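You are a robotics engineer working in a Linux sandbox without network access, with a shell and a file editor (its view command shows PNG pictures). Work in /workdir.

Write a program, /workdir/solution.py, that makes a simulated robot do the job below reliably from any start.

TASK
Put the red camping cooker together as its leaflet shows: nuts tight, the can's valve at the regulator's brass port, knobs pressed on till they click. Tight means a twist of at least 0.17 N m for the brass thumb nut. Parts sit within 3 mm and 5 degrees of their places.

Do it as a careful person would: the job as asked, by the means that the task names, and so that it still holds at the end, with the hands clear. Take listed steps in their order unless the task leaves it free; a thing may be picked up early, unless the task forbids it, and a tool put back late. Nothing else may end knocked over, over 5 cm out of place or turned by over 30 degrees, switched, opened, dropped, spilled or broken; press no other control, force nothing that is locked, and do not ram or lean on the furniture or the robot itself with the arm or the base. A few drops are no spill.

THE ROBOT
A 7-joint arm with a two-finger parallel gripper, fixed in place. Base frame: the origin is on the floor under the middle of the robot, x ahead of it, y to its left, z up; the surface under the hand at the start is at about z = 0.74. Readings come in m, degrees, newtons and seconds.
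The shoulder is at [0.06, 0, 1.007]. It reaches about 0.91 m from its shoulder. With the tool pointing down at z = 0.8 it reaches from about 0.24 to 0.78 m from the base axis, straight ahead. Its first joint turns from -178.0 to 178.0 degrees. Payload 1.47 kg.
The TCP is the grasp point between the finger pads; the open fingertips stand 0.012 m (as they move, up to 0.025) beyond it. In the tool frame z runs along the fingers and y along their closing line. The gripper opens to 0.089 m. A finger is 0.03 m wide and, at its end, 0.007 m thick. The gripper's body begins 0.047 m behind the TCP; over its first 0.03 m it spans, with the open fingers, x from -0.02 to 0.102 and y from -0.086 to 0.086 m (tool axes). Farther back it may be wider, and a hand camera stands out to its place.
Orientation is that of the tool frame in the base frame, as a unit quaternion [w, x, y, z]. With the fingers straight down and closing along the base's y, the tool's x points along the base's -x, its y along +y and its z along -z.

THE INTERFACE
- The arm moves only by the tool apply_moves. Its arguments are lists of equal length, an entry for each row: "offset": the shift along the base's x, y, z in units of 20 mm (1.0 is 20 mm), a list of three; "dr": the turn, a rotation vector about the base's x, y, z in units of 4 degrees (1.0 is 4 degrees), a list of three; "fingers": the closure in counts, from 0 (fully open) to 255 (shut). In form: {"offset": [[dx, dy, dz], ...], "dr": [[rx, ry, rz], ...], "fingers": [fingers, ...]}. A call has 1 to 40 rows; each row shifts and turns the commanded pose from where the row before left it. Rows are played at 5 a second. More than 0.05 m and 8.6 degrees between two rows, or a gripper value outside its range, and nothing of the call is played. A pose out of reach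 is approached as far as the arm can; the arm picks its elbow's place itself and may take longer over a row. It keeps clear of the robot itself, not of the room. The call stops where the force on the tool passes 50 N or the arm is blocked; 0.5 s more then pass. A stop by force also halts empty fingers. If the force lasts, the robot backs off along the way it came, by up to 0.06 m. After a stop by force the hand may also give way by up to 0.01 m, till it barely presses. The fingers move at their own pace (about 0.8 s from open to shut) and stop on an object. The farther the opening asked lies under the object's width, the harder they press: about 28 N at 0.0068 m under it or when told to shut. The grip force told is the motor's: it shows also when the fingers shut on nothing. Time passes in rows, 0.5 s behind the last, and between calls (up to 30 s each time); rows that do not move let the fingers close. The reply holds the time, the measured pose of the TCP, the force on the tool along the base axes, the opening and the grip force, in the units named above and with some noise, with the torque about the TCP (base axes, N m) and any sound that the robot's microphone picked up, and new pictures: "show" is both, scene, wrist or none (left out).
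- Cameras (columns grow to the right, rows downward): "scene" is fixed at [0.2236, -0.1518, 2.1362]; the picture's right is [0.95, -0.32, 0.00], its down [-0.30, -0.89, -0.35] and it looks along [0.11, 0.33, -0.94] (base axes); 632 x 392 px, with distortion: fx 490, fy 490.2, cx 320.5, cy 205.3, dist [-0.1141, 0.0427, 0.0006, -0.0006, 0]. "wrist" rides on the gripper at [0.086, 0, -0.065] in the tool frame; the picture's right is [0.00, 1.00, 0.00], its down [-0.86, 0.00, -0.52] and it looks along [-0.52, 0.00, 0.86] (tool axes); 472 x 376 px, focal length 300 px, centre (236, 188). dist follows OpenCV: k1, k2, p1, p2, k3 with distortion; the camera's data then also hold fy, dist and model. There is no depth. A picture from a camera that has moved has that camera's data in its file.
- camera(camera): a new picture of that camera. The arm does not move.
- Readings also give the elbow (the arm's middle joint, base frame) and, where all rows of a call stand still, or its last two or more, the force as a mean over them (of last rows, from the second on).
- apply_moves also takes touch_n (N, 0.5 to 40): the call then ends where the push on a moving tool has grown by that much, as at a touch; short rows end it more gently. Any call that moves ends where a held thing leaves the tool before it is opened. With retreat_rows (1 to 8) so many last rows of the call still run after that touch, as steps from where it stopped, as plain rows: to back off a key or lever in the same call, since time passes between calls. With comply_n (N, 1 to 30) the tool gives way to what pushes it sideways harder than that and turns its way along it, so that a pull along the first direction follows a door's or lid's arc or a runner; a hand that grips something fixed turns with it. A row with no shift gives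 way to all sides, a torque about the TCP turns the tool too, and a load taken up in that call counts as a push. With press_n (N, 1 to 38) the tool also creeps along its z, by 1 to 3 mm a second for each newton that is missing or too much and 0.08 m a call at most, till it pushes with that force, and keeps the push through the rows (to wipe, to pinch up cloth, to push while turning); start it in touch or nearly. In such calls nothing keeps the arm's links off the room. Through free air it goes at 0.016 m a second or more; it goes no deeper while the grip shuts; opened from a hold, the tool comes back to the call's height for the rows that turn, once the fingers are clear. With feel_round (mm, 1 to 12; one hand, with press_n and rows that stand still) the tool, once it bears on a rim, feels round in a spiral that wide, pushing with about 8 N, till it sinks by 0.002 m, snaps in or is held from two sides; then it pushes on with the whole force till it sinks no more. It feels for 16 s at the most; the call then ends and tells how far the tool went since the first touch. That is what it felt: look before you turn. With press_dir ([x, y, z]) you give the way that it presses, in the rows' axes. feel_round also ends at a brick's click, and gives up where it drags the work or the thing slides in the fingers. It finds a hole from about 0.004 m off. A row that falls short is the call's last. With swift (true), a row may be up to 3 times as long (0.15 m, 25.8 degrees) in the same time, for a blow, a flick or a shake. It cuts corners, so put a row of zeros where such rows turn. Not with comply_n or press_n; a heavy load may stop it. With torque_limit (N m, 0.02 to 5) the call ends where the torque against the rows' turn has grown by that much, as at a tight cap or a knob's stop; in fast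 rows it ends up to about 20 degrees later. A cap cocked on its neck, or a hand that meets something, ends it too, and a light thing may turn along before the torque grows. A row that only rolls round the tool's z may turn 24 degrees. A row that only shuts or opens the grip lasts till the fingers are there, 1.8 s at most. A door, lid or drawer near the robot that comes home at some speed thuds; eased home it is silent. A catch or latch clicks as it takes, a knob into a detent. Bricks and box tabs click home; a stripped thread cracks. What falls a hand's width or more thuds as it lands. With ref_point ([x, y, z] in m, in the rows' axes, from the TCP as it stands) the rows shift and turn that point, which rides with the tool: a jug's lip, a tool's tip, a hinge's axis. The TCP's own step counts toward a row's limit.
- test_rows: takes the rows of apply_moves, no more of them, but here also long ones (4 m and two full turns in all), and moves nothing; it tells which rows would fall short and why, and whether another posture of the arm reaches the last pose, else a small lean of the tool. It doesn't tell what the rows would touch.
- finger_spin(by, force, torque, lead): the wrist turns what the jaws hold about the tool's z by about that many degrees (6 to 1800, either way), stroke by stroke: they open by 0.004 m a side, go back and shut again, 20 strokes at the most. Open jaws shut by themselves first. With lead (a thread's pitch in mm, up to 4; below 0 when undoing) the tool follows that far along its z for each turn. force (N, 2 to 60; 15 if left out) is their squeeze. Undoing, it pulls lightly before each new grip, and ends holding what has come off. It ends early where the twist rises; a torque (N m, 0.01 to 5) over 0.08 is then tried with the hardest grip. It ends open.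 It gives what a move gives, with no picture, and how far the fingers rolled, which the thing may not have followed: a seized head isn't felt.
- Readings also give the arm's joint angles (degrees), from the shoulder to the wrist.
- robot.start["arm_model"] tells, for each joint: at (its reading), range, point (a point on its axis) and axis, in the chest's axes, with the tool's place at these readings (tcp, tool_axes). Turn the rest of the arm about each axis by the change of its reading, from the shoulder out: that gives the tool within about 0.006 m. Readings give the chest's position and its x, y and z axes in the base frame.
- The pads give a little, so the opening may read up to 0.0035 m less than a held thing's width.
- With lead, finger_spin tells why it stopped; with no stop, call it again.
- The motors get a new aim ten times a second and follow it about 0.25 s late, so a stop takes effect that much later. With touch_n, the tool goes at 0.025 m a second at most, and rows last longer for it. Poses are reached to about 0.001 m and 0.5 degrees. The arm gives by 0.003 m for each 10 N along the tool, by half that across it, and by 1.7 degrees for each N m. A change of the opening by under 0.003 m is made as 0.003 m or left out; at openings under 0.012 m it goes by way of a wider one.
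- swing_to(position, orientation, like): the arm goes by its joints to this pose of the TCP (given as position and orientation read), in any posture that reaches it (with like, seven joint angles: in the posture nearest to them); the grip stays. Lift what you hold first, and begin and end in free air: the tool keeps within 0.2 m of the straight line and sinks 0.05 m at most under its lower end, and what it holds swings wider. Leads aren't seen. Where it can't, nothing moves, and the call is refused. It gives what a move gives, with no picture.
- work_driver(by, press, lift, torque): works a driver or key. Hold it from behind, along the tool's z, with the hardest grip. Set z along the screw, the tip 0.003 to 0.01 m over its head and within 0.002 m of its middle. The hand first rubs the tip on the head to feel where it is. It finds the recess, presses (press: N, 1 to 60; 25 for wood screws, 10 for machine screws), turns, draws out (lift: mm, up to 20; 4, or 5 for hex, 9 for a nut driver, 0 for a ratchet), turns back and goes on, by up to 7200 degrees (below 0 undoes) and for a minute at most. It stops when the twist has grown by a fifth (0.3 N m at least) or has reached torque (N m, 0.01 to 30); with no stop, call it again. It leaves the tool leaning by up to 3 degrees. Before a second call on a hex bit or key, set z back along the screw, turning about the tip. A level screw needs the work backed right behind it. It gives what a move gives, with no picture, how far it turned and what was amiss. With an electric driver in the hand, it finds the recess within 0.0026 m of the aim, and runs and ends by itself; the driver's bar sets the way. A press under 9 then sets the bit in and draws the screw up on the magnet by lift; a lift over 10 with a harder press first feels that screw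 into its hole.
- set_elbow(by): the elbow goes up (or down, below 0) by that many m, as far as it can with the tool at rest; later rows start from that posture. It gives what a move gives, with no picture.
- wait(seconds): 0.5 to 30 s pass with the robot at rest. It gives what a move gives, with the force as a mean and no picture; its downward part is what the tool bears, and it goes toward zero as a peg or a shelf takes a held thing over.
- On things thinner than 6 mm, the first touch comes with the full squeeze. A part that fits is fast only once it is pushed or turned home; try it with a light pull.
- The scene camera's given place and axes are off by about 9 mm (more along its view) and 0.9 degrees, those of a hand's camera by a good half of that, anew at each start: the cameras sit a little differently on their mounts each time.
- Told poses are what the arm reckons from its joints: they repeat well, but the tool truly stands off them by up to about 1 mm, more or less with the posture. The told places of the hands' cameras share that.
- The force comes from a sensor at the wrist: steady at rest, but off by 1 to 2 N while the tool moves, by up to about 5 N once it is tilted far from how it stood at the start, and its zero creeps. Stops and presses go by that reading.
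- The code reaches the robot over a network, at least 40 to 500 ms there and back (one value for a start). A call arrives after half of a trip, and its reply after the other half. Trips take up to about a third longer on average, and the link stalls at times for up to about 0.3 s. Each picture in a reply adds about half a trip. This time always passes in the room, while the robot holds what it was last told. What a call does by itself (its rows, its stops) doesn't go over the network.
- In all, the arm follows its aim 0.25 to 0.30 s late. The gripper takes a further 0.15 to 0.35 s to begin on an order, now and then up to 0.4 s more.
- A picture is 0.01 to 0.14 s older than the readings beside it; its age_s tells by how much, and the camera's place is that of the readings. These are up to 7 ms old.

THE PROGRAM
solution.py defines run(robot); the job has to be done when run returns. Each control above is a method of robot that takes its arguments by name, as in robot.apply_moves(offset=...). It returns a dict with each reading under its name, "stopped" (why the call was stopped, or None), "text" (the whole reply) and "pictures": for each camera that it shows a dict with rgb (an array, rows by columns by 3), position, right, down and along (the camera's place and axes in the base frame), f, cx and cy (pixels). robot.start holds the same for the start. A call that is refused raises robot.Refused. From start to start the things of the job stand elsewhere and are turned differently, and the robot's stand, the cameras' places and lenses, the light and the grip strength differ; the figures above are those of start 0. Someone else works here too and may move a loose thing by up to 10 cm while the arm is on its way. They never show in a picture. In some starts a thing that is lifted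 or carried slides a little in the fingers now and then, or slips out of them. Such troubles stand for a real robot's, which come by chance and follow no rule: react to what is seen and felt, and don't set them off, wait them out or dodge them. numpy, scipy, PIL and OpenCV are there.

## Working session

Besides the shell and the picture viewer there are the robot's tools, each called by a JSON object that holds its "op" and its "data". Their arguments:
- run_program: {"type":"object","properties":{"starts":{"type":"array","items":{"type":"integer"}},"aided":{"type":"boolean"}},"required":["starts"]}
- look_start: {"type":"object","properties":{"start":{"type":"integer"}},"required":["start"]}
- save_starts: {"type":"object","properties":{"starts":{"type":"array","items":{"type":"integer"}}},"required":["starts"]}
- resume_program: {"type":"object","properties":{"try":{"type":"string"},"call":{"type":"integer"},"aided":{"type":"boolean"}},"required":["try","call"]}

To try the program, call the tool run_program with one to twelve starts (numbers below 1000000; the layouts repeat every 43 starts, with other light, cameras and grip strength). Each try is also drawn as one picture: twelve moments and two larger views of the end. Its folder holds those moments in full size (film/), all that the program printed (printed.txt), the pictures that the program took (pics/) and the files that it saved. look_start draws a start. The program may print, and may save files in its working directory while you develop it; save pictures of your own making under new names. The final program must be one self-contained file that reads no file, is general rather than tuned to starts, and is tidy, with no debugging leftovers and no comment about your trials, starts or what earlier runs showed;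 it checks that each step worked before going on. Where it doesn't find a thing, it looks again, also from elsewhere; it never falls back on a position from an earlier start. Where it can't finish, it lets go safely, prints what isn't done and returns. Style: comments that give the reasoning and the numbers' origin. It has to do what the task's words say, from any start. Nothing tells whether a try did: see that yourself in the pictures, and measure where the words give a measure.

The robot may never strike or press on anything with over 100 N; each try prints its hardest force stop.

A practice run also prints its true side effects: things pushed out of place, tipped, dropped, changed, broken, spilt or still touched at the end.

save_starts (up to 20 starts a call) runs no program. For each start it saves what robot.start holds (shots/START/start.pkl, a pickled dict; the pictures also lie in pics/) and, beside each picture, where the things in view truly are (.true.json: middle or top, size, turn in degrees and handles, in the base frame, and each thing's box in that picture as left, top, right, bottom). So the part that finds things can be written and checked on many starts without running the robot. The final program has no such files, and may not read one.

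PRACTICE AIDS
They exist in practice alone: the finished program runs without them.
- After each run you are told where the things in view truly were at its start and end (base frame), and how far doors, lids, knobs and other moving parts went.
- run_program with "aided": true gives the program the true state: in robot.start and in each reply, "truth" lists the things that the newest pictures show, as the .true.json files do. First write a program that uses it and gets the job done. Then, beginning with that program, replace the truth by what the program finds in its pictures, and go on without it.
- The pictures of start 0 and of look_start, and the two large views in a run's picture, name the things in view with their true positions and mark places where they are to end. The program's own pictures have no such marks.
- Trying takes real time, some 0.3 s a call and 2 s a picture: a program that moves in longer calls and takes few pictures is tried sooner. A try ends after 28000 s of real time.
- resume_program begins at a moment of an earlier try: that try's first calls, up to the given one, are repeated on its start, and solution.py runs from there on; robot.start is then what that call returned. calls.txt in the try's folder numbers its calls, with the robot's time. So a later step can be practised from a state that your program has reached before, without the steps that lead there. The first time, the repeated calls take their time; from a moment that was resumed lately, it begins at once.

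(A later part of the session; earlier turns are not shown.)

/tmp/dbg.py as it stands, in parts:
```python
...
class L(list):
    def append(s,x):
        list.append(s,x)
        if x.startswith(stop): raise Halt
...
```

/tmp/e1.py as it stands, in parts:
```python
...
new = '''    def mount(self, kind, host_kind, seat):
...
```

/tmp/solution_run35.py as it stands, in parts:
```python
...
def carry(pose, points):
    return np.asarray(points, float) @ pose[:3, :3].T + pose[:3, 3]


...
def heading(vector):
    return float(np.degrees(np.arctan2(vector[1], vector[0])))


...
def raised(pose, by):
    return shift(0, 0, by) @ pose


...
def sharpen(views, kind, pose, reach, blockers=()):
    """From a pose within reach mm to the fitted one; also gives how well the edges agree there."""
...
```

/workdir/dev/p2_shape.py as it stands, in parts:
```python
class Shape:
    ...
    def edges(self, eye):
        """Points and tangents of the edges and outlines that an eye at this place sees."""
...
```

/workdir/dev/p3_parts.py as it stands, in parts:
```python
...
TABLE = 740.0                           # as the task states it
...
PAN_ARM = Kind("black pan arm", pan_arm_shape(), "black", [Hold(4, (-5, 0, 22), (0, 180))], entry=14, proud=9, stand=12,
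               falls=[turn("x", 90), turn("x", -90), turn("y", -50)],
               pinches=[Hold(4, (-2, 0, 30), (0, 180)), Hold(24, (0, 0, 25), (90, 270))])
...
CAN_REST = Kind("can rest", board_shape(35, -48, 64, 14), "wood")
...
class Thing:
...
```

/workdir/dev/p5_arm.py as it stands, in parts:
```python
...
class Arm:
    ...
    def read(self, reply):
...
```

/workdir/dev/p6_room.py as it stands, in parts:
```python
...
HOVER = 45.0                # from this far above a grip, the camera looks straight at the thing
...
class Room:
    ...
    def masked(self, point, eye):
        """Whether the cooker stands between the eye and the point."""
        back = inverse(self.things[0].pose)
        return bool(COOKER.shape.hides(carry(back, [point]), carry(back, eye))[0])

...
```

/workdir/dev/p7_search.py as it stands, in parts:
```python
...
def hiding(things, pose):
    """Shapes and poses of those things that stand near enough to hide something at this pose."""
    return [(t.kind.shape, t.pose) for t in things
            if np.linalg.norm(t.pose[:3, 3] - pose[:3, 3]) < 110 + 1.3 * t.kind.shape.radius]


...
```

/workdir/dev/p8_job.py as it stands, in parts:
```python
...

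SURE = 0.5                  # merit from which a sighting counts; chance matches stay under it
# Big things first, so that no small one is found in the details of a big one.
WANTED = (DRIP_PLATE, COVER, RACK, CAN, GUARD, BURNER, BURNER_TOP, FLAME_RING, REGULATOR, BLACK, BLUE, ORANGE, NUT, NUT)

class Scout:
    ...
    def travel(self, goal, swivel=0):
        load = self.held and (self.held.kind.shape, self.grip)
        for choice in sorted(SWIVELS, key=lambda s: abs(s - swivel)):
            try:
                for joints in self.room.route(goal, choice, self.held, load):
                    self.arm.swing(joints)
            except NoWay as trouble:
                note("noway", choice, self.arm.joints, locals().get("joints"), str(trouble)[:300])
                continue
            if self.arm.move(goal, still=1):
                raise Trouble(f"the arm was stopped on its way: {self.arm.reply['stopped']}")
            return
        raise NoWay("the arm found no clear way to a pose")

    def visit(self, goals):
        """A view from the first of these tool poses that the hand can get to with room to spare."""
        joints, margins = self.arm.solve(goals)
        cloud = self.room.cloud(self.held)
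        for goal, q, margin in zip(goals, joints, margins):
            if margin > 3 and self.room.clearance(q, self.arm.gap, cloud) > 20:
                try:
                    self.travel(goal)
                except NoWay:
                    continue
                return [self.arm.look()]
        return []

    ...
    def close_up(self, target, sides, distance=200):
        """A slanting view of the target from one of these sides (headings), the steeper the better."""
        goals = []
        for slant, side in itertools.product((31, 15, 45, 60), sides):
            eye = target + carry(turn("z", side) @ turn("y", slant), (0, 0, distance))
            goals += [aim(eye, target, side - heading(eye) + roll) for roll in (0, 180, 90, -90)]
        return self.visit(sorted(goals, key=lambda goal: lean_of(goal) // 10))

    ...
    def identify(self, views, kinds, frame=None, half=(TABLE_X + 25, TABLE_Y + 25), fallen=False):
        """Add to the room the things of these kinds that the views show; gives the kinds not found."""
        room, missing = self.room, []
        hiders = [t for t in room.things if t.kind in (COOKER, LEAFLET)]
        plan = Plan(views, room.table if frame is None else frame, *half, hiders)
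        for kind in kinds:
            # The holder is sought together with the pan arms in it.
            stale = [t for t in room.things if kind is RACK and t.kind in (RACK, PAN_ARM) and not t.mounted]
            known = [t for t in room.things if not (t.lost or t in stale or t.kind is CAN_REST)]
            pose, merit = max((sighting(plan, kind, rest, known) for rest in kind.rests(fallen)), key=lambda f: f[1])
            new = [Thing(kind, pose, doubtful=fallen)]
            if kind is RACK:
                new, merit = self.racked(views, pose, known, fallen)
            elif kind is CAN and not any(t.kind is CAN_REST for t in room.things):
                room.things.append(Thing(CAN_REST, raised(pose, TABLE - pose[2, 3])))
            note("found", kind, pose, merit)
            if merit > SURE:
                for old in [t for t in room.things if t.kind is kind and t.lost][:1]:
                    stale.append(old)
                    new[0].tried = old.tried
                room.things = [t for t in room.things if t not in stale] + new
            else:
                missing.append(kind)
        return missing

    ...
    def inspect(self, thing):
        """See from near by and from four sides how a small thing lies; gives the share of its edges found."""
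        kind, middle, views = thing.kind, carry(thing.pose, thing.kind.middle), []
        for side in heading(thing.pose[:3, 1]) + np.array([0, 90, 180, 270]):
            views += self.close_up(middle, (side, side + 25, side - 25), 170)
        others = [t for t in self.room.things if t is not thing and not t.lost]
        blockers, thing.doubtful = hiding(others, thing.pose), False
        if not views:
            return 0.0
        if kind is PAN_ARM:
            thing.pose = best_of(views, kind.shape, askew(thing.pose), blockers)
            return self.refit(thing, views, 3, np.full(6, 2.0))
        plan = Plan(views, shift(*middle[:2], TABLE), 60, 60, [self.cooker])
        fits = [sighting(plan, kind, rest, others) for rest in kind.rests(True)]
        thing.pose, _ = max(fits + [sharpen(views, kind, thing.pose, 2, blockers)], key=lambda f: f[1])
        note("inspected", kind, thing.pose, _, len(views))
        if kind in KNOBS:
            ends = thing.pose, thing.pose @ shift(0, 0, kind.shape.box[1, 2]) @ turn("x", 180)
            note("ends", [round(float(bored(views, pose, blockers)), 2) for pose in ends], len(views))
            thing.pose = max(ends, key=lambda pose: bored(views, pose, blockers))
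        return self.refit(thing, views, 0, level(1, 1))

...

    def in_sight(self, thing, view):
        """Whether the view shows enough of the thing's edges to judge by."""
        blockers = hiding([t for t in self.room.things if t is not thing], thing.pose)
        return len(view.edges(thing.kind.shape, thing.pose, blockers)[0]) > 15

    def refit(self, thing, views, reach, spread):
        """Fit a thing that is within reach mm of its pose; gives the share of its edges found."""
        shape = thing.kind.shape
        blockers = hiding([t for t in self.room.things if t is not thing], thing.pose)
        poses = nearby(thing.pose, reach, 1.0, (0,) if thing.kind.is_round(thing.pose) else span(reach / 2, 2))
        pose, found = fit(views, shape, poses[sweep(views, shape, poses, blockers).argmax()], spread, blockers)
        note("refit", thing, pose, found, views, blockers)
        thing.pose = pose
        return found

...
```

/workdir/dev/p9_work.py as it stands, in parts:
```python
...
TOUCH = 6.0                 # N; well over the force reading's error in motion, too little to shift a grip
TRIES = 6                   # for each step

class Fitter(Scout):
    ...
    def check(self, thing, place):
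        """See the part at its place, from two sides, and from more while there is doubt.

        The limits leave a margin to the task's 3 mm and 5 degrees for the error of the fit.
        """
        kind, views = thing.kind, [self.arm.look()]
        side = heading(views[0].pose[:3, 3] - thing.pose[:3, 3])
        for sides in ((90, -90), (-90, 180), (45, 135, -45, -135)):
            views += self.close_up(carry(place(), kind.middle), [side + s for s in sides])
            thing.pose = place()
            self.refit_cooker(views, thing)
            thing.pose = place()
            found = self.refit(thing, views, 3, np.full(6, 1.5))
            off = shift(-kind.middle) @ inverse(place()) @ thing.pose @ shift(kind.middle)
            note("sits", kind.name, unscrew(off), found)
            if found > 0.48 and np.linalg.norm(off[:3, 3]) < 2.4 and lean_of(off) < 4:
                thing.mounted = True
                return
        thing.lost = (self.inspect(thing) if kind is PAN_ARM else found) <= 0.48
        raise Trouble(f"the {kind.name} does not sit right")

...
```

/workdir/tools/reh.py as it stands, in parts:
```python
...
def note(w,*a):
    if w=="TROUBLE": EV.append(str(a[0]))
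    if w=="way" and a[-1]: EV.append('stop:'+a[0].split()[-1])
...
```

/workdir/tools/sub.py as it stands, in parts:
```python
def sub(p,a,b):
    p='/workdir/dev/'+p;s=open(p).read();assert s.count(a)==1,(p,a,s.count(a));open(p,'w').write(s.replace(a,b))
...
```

```bash
cd /workdir && cat > /tmp/e.py <<'EOF'
exec(open('/workdir/tools/sub.py').read())
sub('p8_job.py','''SURE = 0.5                  # merit from which a sighting counts; chance matches stay under it
''','''SURE = 0.5                  # merit from which a sighting counts; chance matches stay under it
FAINT = 0.28                # a fallen thing may show no better than this from afar
''')
sub('p8_job.py','''                room.things.append(Thing(CAN_REST, raised(pose, TABLE - pose[2, 3])))
''','''                room.things.append(Thing(CAN_REST, raised(pose, TABLE - pose[2, 3])))
            elif fallen and kind.falls and FAINT < merit <= SURE:
                merit = self.inspect(new[0])
''')
sub('p8_job.py','''        others = [t for t in self.room.things if t is not thing and not t.lost]
        blockers, thing.doubtful = hiding(others, thing.pose), False
''','''        others = self.others(thing)
        blockers, thing.doubtful = hiding(others, thing.pose), False
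''')
sub('p8_job.py','''        thing.pose, _ = max(fits + [sharpen(views, kind, thing.pose, 2, blockers)], key=lambda f: f[1])
        note("inspected", kind, thing.pose, _, len(views))
''','''        thing.pose = max(fits + [sharpen(views, kind, thing.pose, 2, blockers)], key=lambda f: f[1])[0]
        note("inspected", kind, thing.pose, max(f[1] for f in fits), len(views))
''')
sub('p8_job.py','''    def in_sight(self, thing, view):
        """Whether the view shows enough of the thing's edges to judge by."""
        blockers = hiding([t for t in self.room.things if t is not thing], thing.pose)
        return len(view.edges(thing.kind.shape, thing.pose, blockers)[0]) > 15
''','''    def others(self, thing):
        return [t for t in self.room.things if t is not thing and not t.lost]

    def in_sight(self, thing, view):
        """Whether the view shows enough of the thing's edges to judge by."""
        return len(view.edges(thing.kind.shape, thing.pose, hiding(self.others(thing), thing.pose))[0]) > 15
''')
sub('p8_job.py','''        shape = thing.kind.shape
        blockers = hiding([t for t in self.room.things if t is not thing], thing.pose)
''','''        shape, blockers = thing.kind.shape, hiding(self.others(thing), thing.pose)
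''')
sub('p8_job.py','''            except NoWay as trouble:
                note("noway", choice, self.arm.joints, locals().get("joints"), str(trouble)[:300])
''','''            except NoWay:
                note("noway", choice, self.arm.joints, locals().get("joints"))
''')
sub('p9_work.py','''        if kind is PAN_ARM:
            # From the grip it is seen edge-on, which leaves its place along its length open.
            across = heading(thing.pose[:3, 1])
            views = self.close_up(carry(thing.pose, kind.middle), (across, across + 180))
        self.travel(raised(thing.pose @ pick.hand, HOVER), pick.swivel)
''','''        middle, hover = carry(thing.pose, kind.middle), raised(thing.pose @ pick.hand, HOVER)
        if kind is PAN_ARM:
            # From the grip it is seen edge-on, which leaves its place along its length open.
            views = self.close_up(middle, heading(thing.pose[:3, 1]) + np.array([0, 180]))
        elif self.room.masked(middle, (hover @ arm.mount)[:3, 3]):
            views = self.close_up(middle, heading(middle - self.cooker.pose[:3, 3]) + np.array([0, 60, -60]))
        self.travel(hover, pick.swivel)
''')
sub('p9_work.py','''TRIES = 6 ''','''TRIES = 8 ''')
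sub('p9_work.py','''        thing.lost = (self.inspect(thing) if kind is PAN_ARM else found) <= 0.48
''','''        thing.lost = self.inspect(thing) < 0.35 if kind is PAN_ARM else found <= 0.48
''')
EOF
python3 /tmp/e.py && ./build.sh && python3 -c "import solution"; cat tools/sum.sh
```

```text
#!/bin/bash
# sum.sh RUN: unusual events per start
for d in /workdir/runs/$(printf %03d $1)_start*; do echo "== ${d##*_} $(tail -1 $d/notes.txt) minfound $(grep ' sits ' $d/notes.txt | awk '{print $NF}' | sort | head -1)"; grep -E "TROUBLE|SEATED|early|DROPPED|SHIFTED" $d/notes.txt | sed -E 's/ +/ /g; s/-0\. /0. /g; s/; the commanded pose is now the measured one//; s/stopped in row [0-9]+: //' | cut -c1-${2:-130} | head -${3:-8}; done
```

{"op": "run_program", "data": {"starts": [57,77,65,70,74,78,82,84,86,87,88,89], "aided": true}}

```text
start 57: the program ran to its end; ended at 1320 s after 606 calls; force stops 0; side effects: none; picture: runs/042_start57/film.png
truly, at the start (base frame, m): red camping cooker middle [0.54, 0.376, 0.784], turned -42.0 degrees; burner body middle [0.472, 0.599, 0.767], turned -178.0 degrees; brass flame ring middle [0.302, 0.307, 0.749], turned -46.0 degrees; black burner top middle [0.356, 0.217, 0.748], turned -6.0 degrees; steel drip plate middle [0.217, 0.471, 0.748], turned 70.0 degrees; wind guard ring middle [0.369, 0.691, 0.754], turned 147.0 degrees; black pan arm middle [0.526, 0.062, 0.774], turned -46.0 degrees; black pan arm middle [0.556, 0.091, 0.774], turned -46.0 degrees; black pan arm middle [0.586, 0.12, 0.774], turned -46.0 degrees; black pan arm middle [0.617, 0.149, 0.774], turned -46.0 degrees; gas regulator middle [0.731, 0.026, 0.767], turned -41.0 degrees; slim butane can middle [0.835, 0.141, 0.771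], turned -13.0 degrees; red bay cover middle [0.74, 0.245, 0.753], turned -41.0 degrees; brass thumb nut middle [0.513, 0.172, 0.751], turned 42.0 degrees; brass thumb nut middle [0.425, 0.146, 0.751], turned 29.0 degrees; black gas knob middle [0.575, -0.022, 0.75], turned -57.0 degrees
truly, at the end (base frame, m): red camping cooker middle [0.541, 0.376, 0.784], turned -43.0 degrees; burner body middle [0.519, 0.419, 0.797], turned 154.0 degrees; black burner top middle [0.519, 0.419, 0.837], turned 22.0 degrees; steel drip plate middle [0.519, 0.421, 0.824], turned -43.0 degrees; wind guard ring middle [0.519, 0.421, 0.833], turned 13.0 degrees; black pan arm middle [0.585, 0.424, 0.841], turned 2.0 degrees; black pan arm middle [0.516, 0.486, 0.841], turned 92.0 degrees; black pan arm middle [0.454, 0.418, 0.841], turned -178.0 degrees; black pan arm middle [0.522, 0.356, 0.841], turned -88.0 degrees; red bay cover middle [0.628, 0.324, 0.822], turned -43.0 degrees; brass thumb nut middle [0.573, 0.37, 0.83], turned 165.0 degrees; brass thumb nut middle [0.465, 0.469, 0.83], turned 47.0 degrees; black gas knob middle [0.549, 0.238, 0.826], turned -25.0 degrees; orange spark button middle [0.402, 0.373, 0.825], turned -123.0 degrees; blue lock knob middle [0.49, 0.292, 0.828], turned 79.0 degrees; pan arm holder middle [0.574, 0.104, 0.752], turned -46.0 degrees
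The cooker is put together.

start 77: the program ran to its end; ended at 1272 s after 578 calls; force stops 0; side effects: none; picture: runs/042_start77/film.png
truly, at the start (base frame, m): red camping cooker middle [0.376, 0.396, 0.784], turned -46.0 degrees; burner body middle [0.307, 0.677, 0.767], turned 43.0 degrees; brass flame ring middle [0.238, 0.535, 0.749], turned 37.0 degrees; black burner top middle [0.17, 0.349, 0.748], turned -19.0 degrees; steel drip plate middle [0.024, 0.531, 0.748], turned -135.0 degrees; wind guard ring middle [0.239, 0.784, 0.754], turned 113.0 degrees; black pan arm middle [0.394, 0.126, 0.774], turned -43.0 degrees; black pan arm middle [0.423, 0.157, 0.774], turned -43.0 degrees; black pan arm middle [0.451, 0.187, 0.774], turned -43.0 degrees; black pan arm middle [0.48, 0.218, 0.774], turned -43.0 degrees; gas regulator middle [0.452, 0.064, 0.767], turned 142.0 degrees; slim butane can middle [0.658, 0.236, 0.771], turned -42.0 degrees; red bay cover middle [0.599, 0.319, 0.753], turned -45.0 degrees; brass thumb nut middle [0.237, 0.239, 0.751], turned -173.0 degrees; brass thumb nut middle [0.322, 0.24, 0.751], turned -52.0 degrees; black gas knob middle [0.497, 0.097, 0.75], turned -61.0 degrees
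truly, at the end (base frame, m): red camping cooker middle [0.376, 0.396, 0.784], turned -46.0 degrees; steel drip plate middle [0.357, 0.44, 0.824], turned 135.0 degrees; wind guard ring middle [0.357, 0.439, 0.833], turned 80.0 degrees; black pan arm middle [0.422, 0.44, 0.841], turned 0.0 degrees; black pan arm middle [0.356, 0.374, 0.841], turned -90.0 degrees; red bay cover middle [0.461, 0.339, 0.822], turned -46.0 degrees; brass thumb nut middle [0.408, 0.387, 0.83], turned -73.0 degrees; black gas knob middle [0.377, 0.257, 0.826], turned -30.0 degrees; orange spark button middle [0.237, 0.4, 0.825], turned -11.0 degrees; blue lock knob middle [0.321, 0.314, 0.828], turned -102.0 degrees; pan arm holder middle [0.438, 0.17, 0.752], turned -43.0 degrees; cartridge rest middle [0.664, 0.243, 0.746], turned -42.0 degrees
The cooker is put together.

start 65: the program ran to its end; ended at 259 s after 138 calls; force stops 0; side effects: none; picture: runs/042_start65/film.png
truly, at the start (base frame, m): red camping cooker middle [0.522, 0.428, 0.784], turned -36.0 degrees; burner body middle [0.341, 0.56, 0.767], turned 55.0 degrees; brass flame ring middle [0.297, 0.35, 0.749], turned 37.0 degrees; black burner top middle [0.355, 0.274, 0.748], turned 130.0 degrees; steel drip plate middle [0.18, 0.522, 0.748], turned -44.0 degrees; wind guard ring middle [0.347, 0.717, 0.754], turned 95.0 degrees; black pan arm middle [0.533, 0.134, 0.774], turned -45.0 degrees; black pan arm middle [0.563, 0.164, 0.774], turned -45.0 degrees; black pan arm middle [0.593, 0.194, 0.774], turned -45.0 degrees; black pan arm middle [0.622, 0.223, 0.774], turned -45.0 degrees; gas regulator middle [0.581, 0.057, 0.767], turned -38.0 degrees; slim butane can middle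 [0.794, 0.175, 0.771], turned -82.0 degrees; red bay cover middle [0.738, 0.308, 0.753], turned -44.0 degrees; brass thumb nut middle [0.411, 0.236, 0.751], turned -122.0 degrees; brass thumb nut middle [0.486, 0.225, 0.751], turned 125.0 degrees; black gas knob middle [0.703, 0.112, 0.75], turned -24.0 degrees
truly, at the end (base frame, m): red camping cooker middle [0.522, 0.428, 0.784], turned -36.0 degrees; burner body middle [0.496, 0.468, 0.797], turned 49.0 degrees; brass flame ring middle [0.297, 0.35, 0.749], turned 37.0 degrees; black burner top middle [0.355, 0.274, 0.748], turned 130.0 degrees; steel drip plate middle [0.497, 0.467, 0.824], turned -35.0 degrees; wind guard ring middle [0.347, 0.717, 0.754], turned 95.0 degrees; black pan arm middle [0.533, 0.134, 0.774], turned -45.0 degrees; black pan arm middle [0.563, 0.164, 0.774], turned -45.0 degrees; black pan arm middle [0.593, 0.194, 0.774], turned -45.0 degrees; black pan arm middle [0.622, 0.223, 0.774], turned -45.0 degrees; gas regulator middle [0.581, 0.057, 0.767], turned -38.0 degrees; slim butane can middle [0.794, 0.175, 0.771], turned -82.0 degrees; red bay cover middle [0.738, 0.308, 0.753], turned -44.0 degrees; brass thumb nut middle [0.458, 0.52, 0.831], turned 110.0 degrees; brass thumb nut middle [0.486, 0.225, 0.751], turned 125.0 degrees; black gas knob middle [0.703, 0.112, 0.75], turned -24.0 degrees
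Stopped because a brass thumb nut does not get tight. Not done: brass thumb nut, brass thumb nut, brass flame ring, black burner top, wind guard ring, black pan arm, black pan arm, black pan arm, black pan arm, gas regulator, slim butane can, red bay cover, orange spark button, blue lock knob, black gas knob

start 70: the program ran to its end; ended at 1204 s after 562 calls; force stops 0; side effects: none; picture: runs/042_start70/film.png
truly, at the start (base frame, m): red camping cooker middle [0.542, -0.072, 0.784], turned -90.0 degrees; burner body middle [0.588, 0.156, 0.767], turned -52.0 degrees; brass flame ring middle [0.35, 0.073, 0.749], turned 87.0 degrees; black burner top middle [0.356, -0.018, 0.748], turned 25.0 degrees; steel drip plate middle [0.391, 0.239, 0.748], turned -91.0 degrees; wind guard ring middle [0.644, 0.3, 0.754], turned -59.0 degrees; black pan arm middle [0.276, -0.288, 0.774], turned -89.0 degrees; black pan arm middle [0.318, -0.287, 0.774], turned -89.0 degrees; black pan arm middle [0.36, -0.286, 0.774], turned -89.0 degrees; black pan arm middle [0.402, -0.285, 0.774], turned -89.0 degrees; gas regulator middle [0.293, -0.431, 0.767], turned -1.0 degrees; slim butane can middle [0.561, -0.428, 0.771], turned -85.0 degrees; red bay cover middle [0.632, -0.313, 0.753], turned -87.0 degrees; brass thumb nut middle [0.393, -0.105, 0.751], turned 112.0 degrees; brass thumb nut middle [0.293, -0.087, 0.751], turned 176.0 degrees; black gas knob middle [0.467, -0.265, 0.75], turned -23.0 degrees
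truly, at the end (base frame, m): red camping cooker middle [0.542, -0.072, 0.784], turned -89.0 degrees; black burner top middle [0.559, -0.026, 0.837], turned 176.0 degrees; steel drip plate middle [0.56, -0.026, 0.824], turned -89.0 degrees; wind guard ring middle [0.56, -0.027, 0.833], turned 2.0 degrees; black pan arm middle [0.606, 0.02, 0.841], turned 46.0 degrees; black pan arm middle [0.513, 0.019, 0.841], turned 136.0 degrees; black pan arm middle [0.514, -0.073, 0.841], turned -134.0 degrees; red bay cover middle [0.564, -0.171, 0.822], turned -89.0 degrees; brass thumb nut middle [0.559, -0.1, 0.83], turned -101.0 degrees; brass thumb nut middle [0.558, 0.046, 0.83], turned 178.0 degrees; black gas knob middle [0.447, -0.173, 0.826], turned 23.0 degrees; orange spark button middle [0.445, 0.027, 0.825], turned 2.0 degrees; blue lock knob middle [0.446, -0.093, 0.828], turned -38.0 degrees; pan arm holder middle [0.339, -0.289, 0.752], turned -89.0 degrees; cooker leaflet middle [0.777, 0.0, 0.873], turned -91.0 degrees; cartridge rest middle [0.57, -0.427, 0.746], turned -85.0 degrees
The cooker is put together.

start 74: the program ran to its end; ended at 1042 s after 432 calls; force stops 0; side effects: none; picture: runs/042_start74/film.png
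truly, at the start (base frame, m): red camping cooker middle [0.502, 0.067, 0.784], turned -90.0 degrees; burner body middle [0.669, 0.208, 0.767], turned -1.0 degrees; brass flame ring middle [0.595, 0.439, 0.749], turned -93.0 degrees; black burner top middle [0.325, 0.12, 0.748], turned -39.0 degrees; steel drip plate middle [0.37, 0.352, 0.748], turned 86.0 degrees; wind guard ring middle [0.605, 0.325, 0.754], turned -31.0 degrees; black pan arm middle [0.322, -0.132, 0.774], turned -90.0 degrees; black pan arm middle [0.364, -0.132, 0.774], turned -90.0 degrees; black pan arm middle [0.406, -0.132, 0.774], turned -90.0 degrees; black pan arm middle [0.448, -0.132, 0.774], turned -90.0 degrees; gas regulator middle [0.3, -0.224, 0.767], turned 115.0 degrees; slim butane can middle [0.525, -0.249, 0.771], turned -87.0 degrees; red bay cover middle [0.599, -0.148, 0.753], turned -90.0 degrees; brass thumb nut middle [0.317, 0.029, 0.751], turned -72.0 degrees; brass thumb nut middle [0.286, -0.052, 0.751], turned 55.0 degrees; black gas knob middle [0.405, -0.219, 0.75], turned -173.0 degrees
truly, at the end (base frame, m): red camping cooker middle [0.502, 0.067, 0.784], turned -90.0 degrees; burner body middle [0.519, 0.112, 0.797], turned -1.0 degrees; black burner top middle [0.52, 0.11, 0.837], turned 171.0 degrees; steel drip plate middle [0.52, 0.112, 0.824], turned 90.0 degrees; wind guard ring middle [0.52, 0.112, 0.833], turned -62.0 degrees; black pan arm middle [0.566, 0.066, 0.841], turned -45.0 degrees; black pan arm middle [0.364, -0.133, 0.774], turned -90.0 degrees; black pan arm middle [0.566, 0.158, 0.841], turned 45.0 degrees; black pan arm middle [0.474, 0.158, 0.841], turned 135.0 degrees; gas regulator middle [0.3, -0.224, 0.767], turned 115.0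 degrees; slim butane can middle [0.525, -0.249, 0.771], turned -87.0 degrees; red bay cover middle [0.599, -0.148, 0.753], turned -90.0 degrees; brass thumb nut middle [0.519, 0.185, 0.83], turned -58.0 degrees; brass thumb nut middle [0.519, 0.039, 0.83], turned 64.0 degrees; black gas knob middle [0.405, -0.219, 0.75], turned -173.0 degrees; orange spark button middle [0.693, -0.27, 0.748], turned -108.0 degrees
Stopped because there is no room to take the black pan arm and put it in its place. Not done: black pan arm, gas regulator, slim butane can, red bay cover, orange spark button, blue lock knob, black gas knob

start 78: the program ran to its end; ended at 1294 s after 616 calls; force stops 0; side effects: none; picture: runs/042_start78/film.png
truly, at the start (base frame, m): red camping cooker middle [0.481, 0.464, 0.784], turned -50.0 degrees; burner body middle [0.269, 0.667, 0.767], turned -66.0 degrees; brass flame ring middle [0.291, 0.373, 0.749], turned -136.0 degrees; black burner top middle [0.426, 0.232, 0.748], turned -105.0 degrees; steel drip plate middle [0.135, 0.557, 0.748], turned 139.0 degrees; wind guard ring middle [0.385, 0.764, 0.754], turned -100.0 degrees; black pan arm middle [0.498, 0.17, 0.774], turned -45.0 degrees; black pan arm middle [0.528, 0.199, 0.774], turned -45.0 degrees; black pan arm middle [0.557, 0.229, 0.774], turned -45.0 degrees; black pan arm middle [0.587, 0.259, 0.774], turned -45.0 degrees; gas regulator middle [0.617, 0.057, 0.767], turned 55.0 degrees; slim butane can middle [0.722, 0.211, 0.771], turned -53.0 degrees; red bay cover middle [0.699, 0.352, 0.753], turned -50.0 degrees; brass thumb nut middle [0.368, 0.288, 0.751], turned 11.0 degrees; brass thumb nut middle [0.459, 0.132, 0.751], turned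 162.0 degrees; black gas knob middle [0.652, 0.11, 0.75], turned -157.0 degrees
truly, at the end (base frame, m): red camping cooker middle [0.481, 0.464, 0.784], turned -50.0 degrees; burner body middle [0.466, 0.51, 0.797], turned -86.0 degrees; black burner top middle [0.466, 0.509, 0.837], turned -64.0 degrees; steel drip plate middle [0.465, 0.51, 0.824], turned 130.0 degrees; wind guard ring middle [0.465, 0.51, 0.833], turned -150.0 degrees; black pan arm middle [0.529, 0.505, 0.841], turned -4.0 degrees; black pan arm middle [0.471, 0.576, 0.841], turned 86.0 degrees; black pan arm middle [0.4, 0.516, 0.841], turned 175.0 degrees; black pan arm middle [0.459, 0.445, 0.841], turned -94.0 degrees; red bay cover middle [0.56, 0.401, 0.822], turned -49.0 degrees; brass thumb nut middle [0.418, 0.566, 0.83], turned 9.0 degrees; brass thumb nut middle [0.512, 0.454, 0.83], turned 172.0 degrees; black gas knob middle [0.472, 0.326, 0.826], turned -127.0 degrees; orange spark button middle [0.343, 0.479, 0.825], turned 167.0 degrees; blue lock knob middle [0.42, 0.387, 0.828], turned -153.0 degrees; pan arm holder middle [0.544, 0.212, 0.752], turned -45.0 degrees
The cooker is put together.

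start 82: the program ran to its end; ended at 514 s after 201 calls; force stops 0; side effects: none; picture: runs/042_start82/film.png
truly, at the start (base frame, m): red camping cooker middle [0.371, 0.414, 0.784], turned -45.0 degrees; burner body middle [0.281, 0.611, 0.767], turned 86.0 degrees; brass flame ring middle [0.194, 0.579, 0.749], turned -137.0 degrees; black burner top middle [0.19, 0.346, 0.748], turned -82.0 degrees; steel drip plate middle [0.061, 0.502, 0.748], turned -52.0 degrees; wind guard ring middle [0.224, 0.728, 0.754], turned 87.0 degrees; black pan arm middle [0.375, 0.129, 0.774], turned -43.0 degrees; black pan arm middle [0.404, 0.159, 0.774], turned -43.0 degrees; black pan arm middle [0.433, 0.19, 0.774], turned -43.0 degrees; black pan arm middle [0.461, 0.221, 0.774], turned -43.0 degrees; gas regulator middle [0.549, 0.076, 0.767], turned 105.0 degrees; slim butane can middle [0.703, 0.244, 0.771], turned -62.0 degrees; red bay cover middle [0.585, 0.31, 0.753], turned -38.0 degrees; brass thumb nut middle [0.25, 0.259, 0.751], turned 141.0 degrees; brass thumb nut middle [0.297, 0.173, 0.751], turned 11.0 degrees; black gas knob middle [0.482, 0.095, 0.75], turned -156.0 degrees
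truly, at the end (base frame, m): red camping cooker middle [0.371, 0.414, 0.784], turned -45.0 degrees; black burner top middle [0.19, 0.346, 0.748], turned -82.0 degrees; steel drip plate middle [0.352, 0.458, 0.824], turned -45.0 degrees; wind guard ring middle [0.224, 0.728, 0.754], turned 87.0 degrees; black pan arm middle [0.375, 0.129, 0.774], turned -43.0 degrees; black pan arm middle [0.404, 0.159, 0.774], turned -43.0 degrees; black pan arm middle [0.433, 0.19, 0.774], turned -43.0 degrees; black pan arm middle [0.461, 0.221, 0.774], turned -43.0 degrees; gas regulator middle [0.549, 0.076, 0.767], turned 105.0 degrees; slim butane can middle [0.703, 0.244, 0.771], turned -62.0 degrees; red bay cover middle [0.585, 0.31, 0.753], turned -38.0 degrees; black gas knob middle [0.482, 0.095, 0.75], turned -156.0 degrees; orange spark button middle [0.336, 0.239, 0.748], turned -157.0 degrees; blue lock knob middle [0.592, 0.031, 0.752], turned -92.0 degrees; pan arm holder middle [0.42, 0.173, 0.752], turned -43.0 degrees; cartridge rest middle [0.71, 0.248, 0.746], turned -62.0 degrees
Stopped because a brass thumb nut does not get tight. Not done: brass thumb nut, brass flame ring, black burner top, wind guard ring, black pan arm, black pan arm, black pan arm, black pan arm, gas regulator, slim butane can, red bay cover, orange spark button, blue lock knob, black gas knob

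start 84: the program ran to its end; ended at 1320 s after 560 calls; force stops 0; side effects: none; picture: runs/042_start84/film.png
truly, at the start (base frame, m): red camping cooker middle [0.501, 0.364, 0.784], turned -135.0 degrees; burner body middle [0.382, 0.636, 0.767], turned -145.0 degrees; brass flame ring middle [0.301, 0.263, 0.749], turned -154.0 degrees; black burner top middle [0.389, 0.517, 0.748], turned -151.0 degrees; steel drip plate middle [0.167, 0.476, 0.748], turned 41.0 degrees; wind guard ring middle [0.255, 0.669, 0.754], turned -125.0 degrees; black pan arm middle [0.492, 0.072, 0.774], turned -40.0 degrees; black pan arm middle [0.519, 0.104, 0.774], turned -40.0 degrees; black pan arm middle [0.547, 0.136, 0.774], turned -40.0 degrees; black pan arm middle [0.574, 0.168, 0.774], turned -40.0 degrees; gas regulator middle [0.587, -0.015, 0.767], turned 75.0 degrees; slim butane can middle [0.808, 0.198, 0.771], turned -14.0 degrees; red bay cover middle [0.699, 0.288, 0.753], turned -54.0 degrees; brass thumb nut middle [0.392, 0.195, 0.751], turned 87.0 degrees; brass thumb nut middle [0.444, 0.157, 0.751], turned 17.0 degrees; black gas knob middle [0.685, 0.084, 0.75], turned 64.0 degrees
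truly, at the end (base frame, m): red camping cooker middle [0.501, 0.364, 0.784], turned -135.0 degrees; black burner top middle [0.544, 0.385, 0.837], turned 133.0 degrees; steel drip plate middle [0.544, 0.383, 0.824], turned 45.0 degrees; wind guard ring middle [0.545, 0.383, 0.833], turned -125.0 degrees; black pan arm middle [0.544, 0.317, 0.841], turned -90.0 degrees; black pan arm middle [0.609, 0.383, 0.841], turned 0.0 degrees; black pan arm middle [0.545, 0.448, 0.841], turned 90.0 degrees; red bay cover middle [0.445, 0.279, 0.822], turned -135.0 degrees; brass thumb nut middle [0.597, 0.435, 0.83], turned -118.0 degrees; brass thumb nut middle [0.493, 0.332, 0.83], turned 135.0 degrees; black gas knob middle [0.362, 0.362, 0.826], turned 48.0 degrees; orange spark button middle [0.504, 0.503, 0.825], turned 49.0 degrees; blue lock knob middle [0.419, 0.418, 0.828], turned -3.0 degrees; pan arm holder middle [0.535, 0.118, 0.752], turned -40.0 degrees
The cooker is put together.

start 86: the program ran to its end; ended at 1334 s after 646 calls; force stops 0; side effects: none; picture: runs/042_start86/film.png
truly, at the start (base frame, m): red camping cooker middle [0.456, 0.358, 0.784], turned -39.0 degrees; burner body middle [0.28, 0.506, 0.767], turned 65.0 degrees; brass flame ring middle [0.224, 0.257, 0.749], turned -50.0 degrees; black burner top middle [0.327, 0.204, 0.748], turned -70.0 degrees; steel drip plate middle [0.133, 0.444, 0.748], turned 130.0 degrees; wind guard ring middle [0.23, 0.638, 0.754], turned -142.0 degrees; black pan arm middle [0.439, 0.045, 0.774], turned -45.0 degrees; black pan arm middle [0.469, 0.075, 0.774], turned -45.0 degrees; black pan arm middle [0.499, 0.105, 0.774], turned -45.0 degrees; black pan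 arm middle [0.528, 0.134, 0.774], turned -45.0 degrees; gas regulator middle [0.495, -0.007, 0.767], turned 40.0 degrees; slim butane can middle [0.773, 0.168, 0.771], turned -28.0 degrees; red bay cover middle [0.688, 0.273, 0.753], turned -45.0 degrees; brass thumb nut middle [0.309, 0.117, 0.751], turned -146.0 degrees; brass thumb nut middle [0.405, 0.172, 0.751], turned -85.0 degrees; black gas knob middle [0.628, 0.058, 0.75], turned -30.0 degrees
truly, at the end (base frame, m): red camping cooker middle [0.456, 0.358, 0.784], turned -38.0 degrees; burner body middle [0.431, 0.399, 0.797], turned 56.0 degrees; black burner top middle [0.432, 0.398, 0.837], turned -31.0 degrees; steel drip plate middle [0.431, 0.4, 0.824], turned 142.0 degrees; wind guard ring middle [0.431, 0.401, 0.833], turned 105.0 degrees; black pan arm middle [0.496, 0.407, 0.841], turned 8.0 degrees; black pan arm middle [0.423, 0.465, 0.841], turned 97.0 degrees; black pan arm middle [0.366, 0.392, 0.841], turned -173.0 degrees; black pan arm middle [0.438, 0.335, 0.841], turned -82.0 degrees; red bay cover middle [0.546, 0.313, 0.822], turned -38.0 degrees; brass thumb nut middle [0.488, 0.354, 0.83], turned -157.0 degrees; brass thumb nut middle [0.374, 0.445, 0.83], turned 38.0 degrees; black gas knob middle [0.474, 0.221, 0.826], turned -7.0 degrees; orange spark button middle [0.318, 0.345, 0.825], turned 33.0 degrees; blue lock knob middle [0.412, 0.271, 0.828], turned 88.0 degrees; pan arm holder middle [0.485, 0.087, 0.752], turned -45.0 degrees
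The cooker is put together.

start 87: the program ran to its end; ended at 1239 s after 574 calls; force stops 0; side effects: none; picture: runs/042_start87/film.png
truly, at the start (base frame, m): red camping cooker middle [0.442, 0.428, 0.784], turned 134.0 degrees; burner body middle [0.276, 0.538, 0.767], turned -126.0 degrees; brass flame ring middle [0.178, 0.303, 0.749], turned -30.0 degrees; black burner top middle [0.321, 0.314, 0.748], turned -44.0 degrees; steel drip plate middle [0.098, 0.507, 0.748], turned -38.0 degrees; wind guard ring middle [0.158, 0.681, 0.754], turned 143.0 degrees; black pan arm middle [0.455, 0.093, 0.774], turned -48.0 degrees; black pan arm middle [0.486, 0.121, 0.774], turned -48.0 degrees; black pan arm middle [0.517, 0.149, 0.774], turned -48.0 degrees; black pan arm middle [0.548, 0.178, 0.774], turned -48.0 degrees; gas regulator middle [0.553, -0.021, 0.767], turned 53.0 degrees; slim butane can middle [0.662, 0.139, 0.771], turned -45.0 degrees; red bay cover middle [0.742, 0.255, 0.753], turned -130.0 degrees; brass thumb nut middle [0.294, 0.211, 0.751], turned -28.0 degrees; brass thumb nut middle [0.349, 0.144, 0.751], turned 110.0 degrees; black gas knob middle [0.577, 0.052, 0.75], turned -54.0 degrees
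truly, at the end (base frame, m): red camping cooker middle [0.442, 0.428, 0.784], turned 134.0 degrees; burner body middle [0.461, 0.384, 0.797], turned 175.0 degrees; brass flame ring middle [0.462, 0.385, 0.826], turned -16.0 degrees; black burner top middle [0.462, 0.386, 0.837], turned 120.0 degrees; steel drip plate middle [0.461, 0.384, 0.824], turned -46.0 degrees; wind guard ring middle [0.462, 0.384, 0.833], turned 126.0 degrees; black pan arm middle [0.397, 0.385, 0.841], turned 178.0 degrees; black pan arm middle [0.46, 0.319, 0.841], turned -91.0 degrees; black pan arm middle [0.526, 0.382, 0.841], turned -2.0 degrees; black pan arm middle [0.463, 0.449, 0.841], turned 89.0 degrees; red bay cover middle [0.359, 0.487, 0.822], turned -46.0 degrees; brass thumb nut middle [0.512, 0.331, 0.83], turned -38.0 degrees; brass thumb nut middle [0.411, 0.437, 0.83], turned 121.0 degrees; black gas knob middle [0.443, 0.567, 0.826], turned -11.0 degrees; orange spark button middle [0.581, 0.422, 0.825], turned -38.0 degrees; blue lock knob middle [0.498, 0.509, 0.828], turned 1.0 degrees
The cooker is put together.

start 88: the program ran to its end; ended at 1585 s after 809 calls; force stops 0; side effects: none; picture: runs/042_start88/film.png
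truly, at the start (base frame, m): red camping cooker middle [0.514, -0.08, 0.784], turned -92.0 degrees; burner body middle [0.499, 0.151, 0.767], turned -80.0 degrees; brass flame ring middle [0.62, 0.151, 0.749], turned -116.0 degrees; black burner top middle [0.296, 0.028, 0.748], turned -81.0 degrees; steel drip plate middle [0.35, 0.24, 0.748], turned -93.0 degrees; wind guard ring middle [0.575, 0.29, 0.754], turned 119.0 degrees; black pan arm middle [0.301, -0.308, 0.774], turned -90.0 degrees; black pan arm middle [0.343, -0.308, 0.774], turned -90.0 degrees; black pan arm middle [0.385, -0.307, 0.774], turned -90.0 degrees; black pan arm middle [0.427, -0.307, 0.774], turned -90.0 degrees; gas regulator middle [0.301, -0.396, 0.767], turned -111.0 degrees; slim butane can middle [0.563, -0.454, 0.771], turned -101.0 degrees; red bay cover middle [0.618, -0.3, 0.753], turned -96.0 degrees; brass thumb nut middle [0.322, -0.084, 0.751], turned 5.0 degrees; brass thumb nut middle [0.306, -0.135, 0.751], turned 73.0 degrees; black gas knob middle [0.417, -0.407, 0.75], turned -88.0 degrees
truly, at the end (base frame, m): red camping cooker middle [0.514, -0.08, 0.784], turned -92.0 degrees; burner body middle [0.533, -0.035, 0.797], turned -96.0 degrees; black burner top middle [0.533, -0.036, 0.837], turned 97.0 degrees; steel drip plate middle [0.533, -0.035, 0.824], turned -92.0 degrees; wind guard ring middle [0.534, -0.035, 0.833], turned 12.0 degrees; black pan arm middle [0.489, 0.012, 0.841], turned 133.0 degrees; black pan arm middle [0.486, -0.08, 0.841], turned -137.0 degrees; red bay cover middle [0.532, -0.179, 0.822], turned -91.0 degrees; brass thumb nut middle [0.534, 0.038, 0.83], turned 23.0 degrees; brass thumb nut middle [0.531, -0.108, 0.83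], turned 152.0 degrees; black gas knob middle [0.416, -0.177, 0.826], turned -75.0 degrees; blue lock knob middle [0.418, -0.097, 0.828], turned -150.0 degrees; pan arm holder middle [0.366, -0.31, 0.752], turned -90.0 degrees; cooker leaflet middle [0.792, -0.01, 0.873], turned -97.0 degrees; cartridge rest middle [0.572, -0.456, 0.746], turned -101.0 degrees
The cooker is put together.

start 89: the program ran to its end; ended at 87 s after 62 calls; force stops 0; side effects: none; picture: runs/042_start89/film.png
truly, at the start (base frame, m): red camping cooker middle [0.551, 0.024, 0.784], turned -91.0 degrees; burner body middle [0.657, 0.232, 0.767], turned -30.0 degrees; brass flame ring middle [0.334, 0.18, 0.749], turned -114.0 degrees; black burner top middle [0.351, 0.073, 0.748], turned -54.0 degrees; steel drip plate middle [0.394, 0.33, 0.748], turned 2.0 degrees; wind guard ring middle [0.658, 0.374, 0.754], turned 53.0 degrees; black pan arm middle [0.322, -0.182, 0.774], turned -90.0 degrees; black pan arm middle [0.364, -0.182, 0.774], turned -90.0 degrees; black pan arm middle [0.406, -0.182, 0.774], turned -90.0 degrees; black pan arm middle [0.448, -0.182, 0.774], turned -90.0 degrees; gas regulator middle [0.286, -0.302, 0.767], turned -53.0 degrees; slim butane can middle [0.55, -0.341, 0.771], turned -93.0 degrees; red bay cover middle [0.587, -0.205, 0.753], turned -92.0 degrees; brass thumb nut middle [0.362, -0.03, 0.751], turned -57.0 degrees; brass thumb nut middle [0.3, 0.0, 0.751], turned -112.0 degrees; black gas knob middle [0.415, -0.29, 0.75], turned 78.0 degrees
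truly, at the end (base frame, m): red camping cooker middle [0.551, 0.024, 0.784], turned -91.0 degrees; burner body middle [0.657, 0.232, 0.767], turned -30.0 degrees; brass flame ring middle [0.334, 0.18, 0.749], turned -114.0 degrees; black burner top middle [0.351, 0.073, 0.748], turned -54.0 degrees; steel drip plate middle [0.394, 0.33, 0.748], turned 2.0 degrees; wind guard ring middle [0.658, 0.374, 0.754], turned 53.0 degrees; black pan arm middle [0.322, -0.182, 0.774], turned -90.0 degrees; black pan arm middle [0.364, -0.182, 0.774], turned -90.0 degrees; black pan arm middle [0.406, -0.182, 0.774], turned -90.0 degrees; black pan arm middle [0.448, -0.182, 0.774], turned -90.0 degrees; gas regulator middle [0.286, -0.302, 0.767], turned -53.0 degrees; slim butane can middle [0.55, -0.341, 0.771], turned -93.0 degrees; red bay cover middle [0.587, -0.205, 0.753], turned -92.0 degrees; brass thumb nut middle [0.362, -0.03, 0.751], turned -57.0 degrees; brass thumb nut middle [0.3, 0.0, 0.751], turned -112.0 degrees; black gas knob middle [0.415, -0.29, 0.75], turned 78.0 degrees
Stopped because the edges of the table were not found. Not done: burner body, steel drip plate, brass thumb nut, brass thumb nut, brass flame ring, black burner top, wind guard ring, black pan arm, black pan arm, black pan arm, black pan arm, gas regulator, slim butane can, red bay cover, orange spark button, blue lock knob, black gas knob
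```

```bash
cd /workdir; tools/sum.sh 42; echo; tail -32 runs/042_start65/notes.txt | cut -c1-210
```

```text
== start57 t=1320 cpu 68.534733394 minfound 0.66
 t=692 TROUBLE the black burner top did not come up
== start65 t=259 cpu 35.5902785 minfound 0.89
 t=253 TROUBLE a brass thumb nut does not get tight
== start70 t=1204 cpu 66.055844098 minfound 0.63
== start74 t=1042 cpu 61.89235311 minfound 0.73
 t=143 TROUBLE the steel drip plate has moved away
 t=793 TROUBLE the wind guard ring did not come up
 t=924 TROUBLE the black pan arm did not come up
 t=1034 TROUBLE there is no room to take the black pan arm and put it in its place
== start77 t=1272 cpu 68.594333797 minfound 0.54
 t=152 SHIFTED [-1.4 -2.8 0. 0. 0. 2. ] 0.23
 t=167 SHIFTED [ 0.8 3.5 0. 0. 0. -2. ] 0.34
== start78 t=1294 cpu 72.681985172 minfound 0.63
 t=151 SHIFTED [ 2.5 4.5 0. 0. 0. 0. ] 0.65
 t=177 SHIFTED [-3.2 -3.8 0. 0. 0. -0.5] 0.48
 t=180 TROUBLE the cooker is not where it was
 t=1134 SHIFTED [-0.1 1.4 0. 0. 0. 0. ] 0.48
== start82 t=514 cpu 43.968120997 minfound 0.79
 t=92 TROUBLE the burner body is not where it was
 t=508 TROUBLE a brass thumb nut does not get tight
== start84 t=1320 cpu 67.776144904 minfound 0.75
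== start86 t=1334 cpu 81.268408135 minfound 0.68
 t=788 TROUBLE the black pan arm did not come up
 t=1090 SHIFTED [ 0.6 -0.8 0. 0. 0. 0. ] 0.60
 t=1177 SHIFTED [-0.4 2.2 0. 0. 0. 0. ] 0.41
== start87 t=1239 cpu 65.775910087 minfound 0.68
== start88 t=1585 cpu 111.690393295 minfound 0.70
 t=406 TROUBLE the brass thumb nut did not come up
 t=1068 TROUBLE the black pan arm did not come up
== start89 t=87 cpu 9.829862555 minfound 

  [16] t=153 held steel drip plate d=[ 0. -0. -0. -0.  0.  0.] f=0.86 gap=83.2 T[ 0.1 -0.4 -0.2] tilt0/0 yaw-0
  [17] t=153 refit red camping cooker d=[0.1 0.  0.2 0.  0.  0. ] f=0.91 gap=83.2 T[ 0.1  0.3 -0.8] tilt0/0 yaw-0
  t=159 lowered [ 0.4  0.2 -0.3] [-0.5 -0.9  3.5] 
  [18] t=167 refit red camping cooker d=[-0.2  0.2 -0.8 -0.   0.  -0.1] f=0.94 gap=88.8 T[ 0.2  0.1 -0. ] tilt0/0 yaw-0
  [19] t=167 refit steel drip plate d=[ 0.3 -0.2  0.5 -0.  -0.1  0.2] f=0.89 gap=88.8 T[ 0.7  0.2 -0.5] tilt0/0 yaw0
  t=167 sits steel drip plate [ 0.3  0.   0.5  0.  -0.1  0.2] 0.89
  t=167 way brass thumb nut 0 0 0.32 0.38 False
  [20] t=176 refit brass thumb nut d=[ 0.  -0.1  0.1  0.  -0.   0. ] f=0.77 gap=37.2 T[ 1.3  0.6 -0.1] tilt0/0
  [21] t=181 refit brass thumb nut d=[ 0.4  0.3 -0.  -0.  -0.   0. ] f=0.63 gap=37.2 T[ 0.9  0.3 -0.1] tilt0/0
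  [22] t=181 refit brass thumb nut d=[-0.3 -0.2 -0.4  0.  -0.   0. ] f=0.71 gap=37.2 T[1.2 0.6 0.3] tilt0/0
  [23] t=183 held brass thumb nut d=[-0.3  0.3  0.  -0.1  0.1  0.1] f=0.00 gap=24.4 T[1.4 0.2 0.3] tilt1/0
  [24] t=192 held brass thumb nut d=[ 0.1 -0.1 -0.1  0.  -0.   0. ] f=0.66 gap=24.4 T[0.6 0.6 0.7] tilt1/0
  [25] t=192 refit red camping cooker d=[ 0.  -0.4  0.  -0.   0.  -0. ] f=0.94 gap=24.4 T[ 0.2  0.5 -0.1] tilt0/0 yaw-0
  [26] t=195 held brass thumb nut d=[ 0.  -0.1 -0.   0.  -0.  -0. ] f=0.69 gap=24.4 T[1.1 0.5 0.7] tilt1/0
  [27] t=195 refit red camping cooker d=[-0.2  0.1 -0.  -0.   0.   0. ] f=0.95 gap=24.4 T[ 0.4  0.4 -0. ] tilt0/0 yaw-0
  t=199 lowered [0.3 1.  5.9] [ 1.7  1.6 -2.9] stopped in row 9: the force on the tool changed by as much a
  t=221 spin 865.90 the grip shut on nothing None 170.00 [ 7.1 -7.7]
  t=223 spin 866.00 the jaws are shut, and hold nothing None 0.00 [ 7.1 -7.7]
  t=225 spin 866.00 the jaws are shut, and hold nothing None 0.00 [ 7.1 -7.7]
  t=227 spin 866.00 the jaws are shut, and hold nothing None 0.00 [ 7.1 -7.7]
  t=230 spin 866.00 the jaws are shut, and hold nothing None 0.00 [ 7.1 -7.7]
  t=232 spin 866.00 the jaws are shut, and hold nothing None 0.00 [ 7.1 -7.7]
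  t=234 spin 866.00 the jaws are shut, and hold nothing None 0.00 [ 7.1 -7.7]
  t=236 spin 866.00 the jaws are shut, and hold nothing None 0.00 [ 7.1 -7.7]
  t=238 spin 865.90 the jaws are shut, and hold nothing None 0.00 [ 7.1 -7.7]
  t=240 spin 866.00 the jaws are shut, and hold nothing None 0.00 [ 7.1 -7.7]
  t=243 spin 866.00 the jaws are shut, and hold nothing None 0.00 [ 7.1 -7.7]
  t=245 spin 866.00 the jaws are shut, and hold nothing None 0.00 [ 7.1 -7.7]
  t=247 spin 866.00 the jaws are shut, and hold nothing None 0.00 [ 7.1 -7.7]
  t=249 spin 866.00 the jaws are shut, and hold nothing None 0.00 [ 7.1 -7.7]
  t=253 TROUBLE a brass thumb nut does not get tight
t=259 cpu 35.5902785
```

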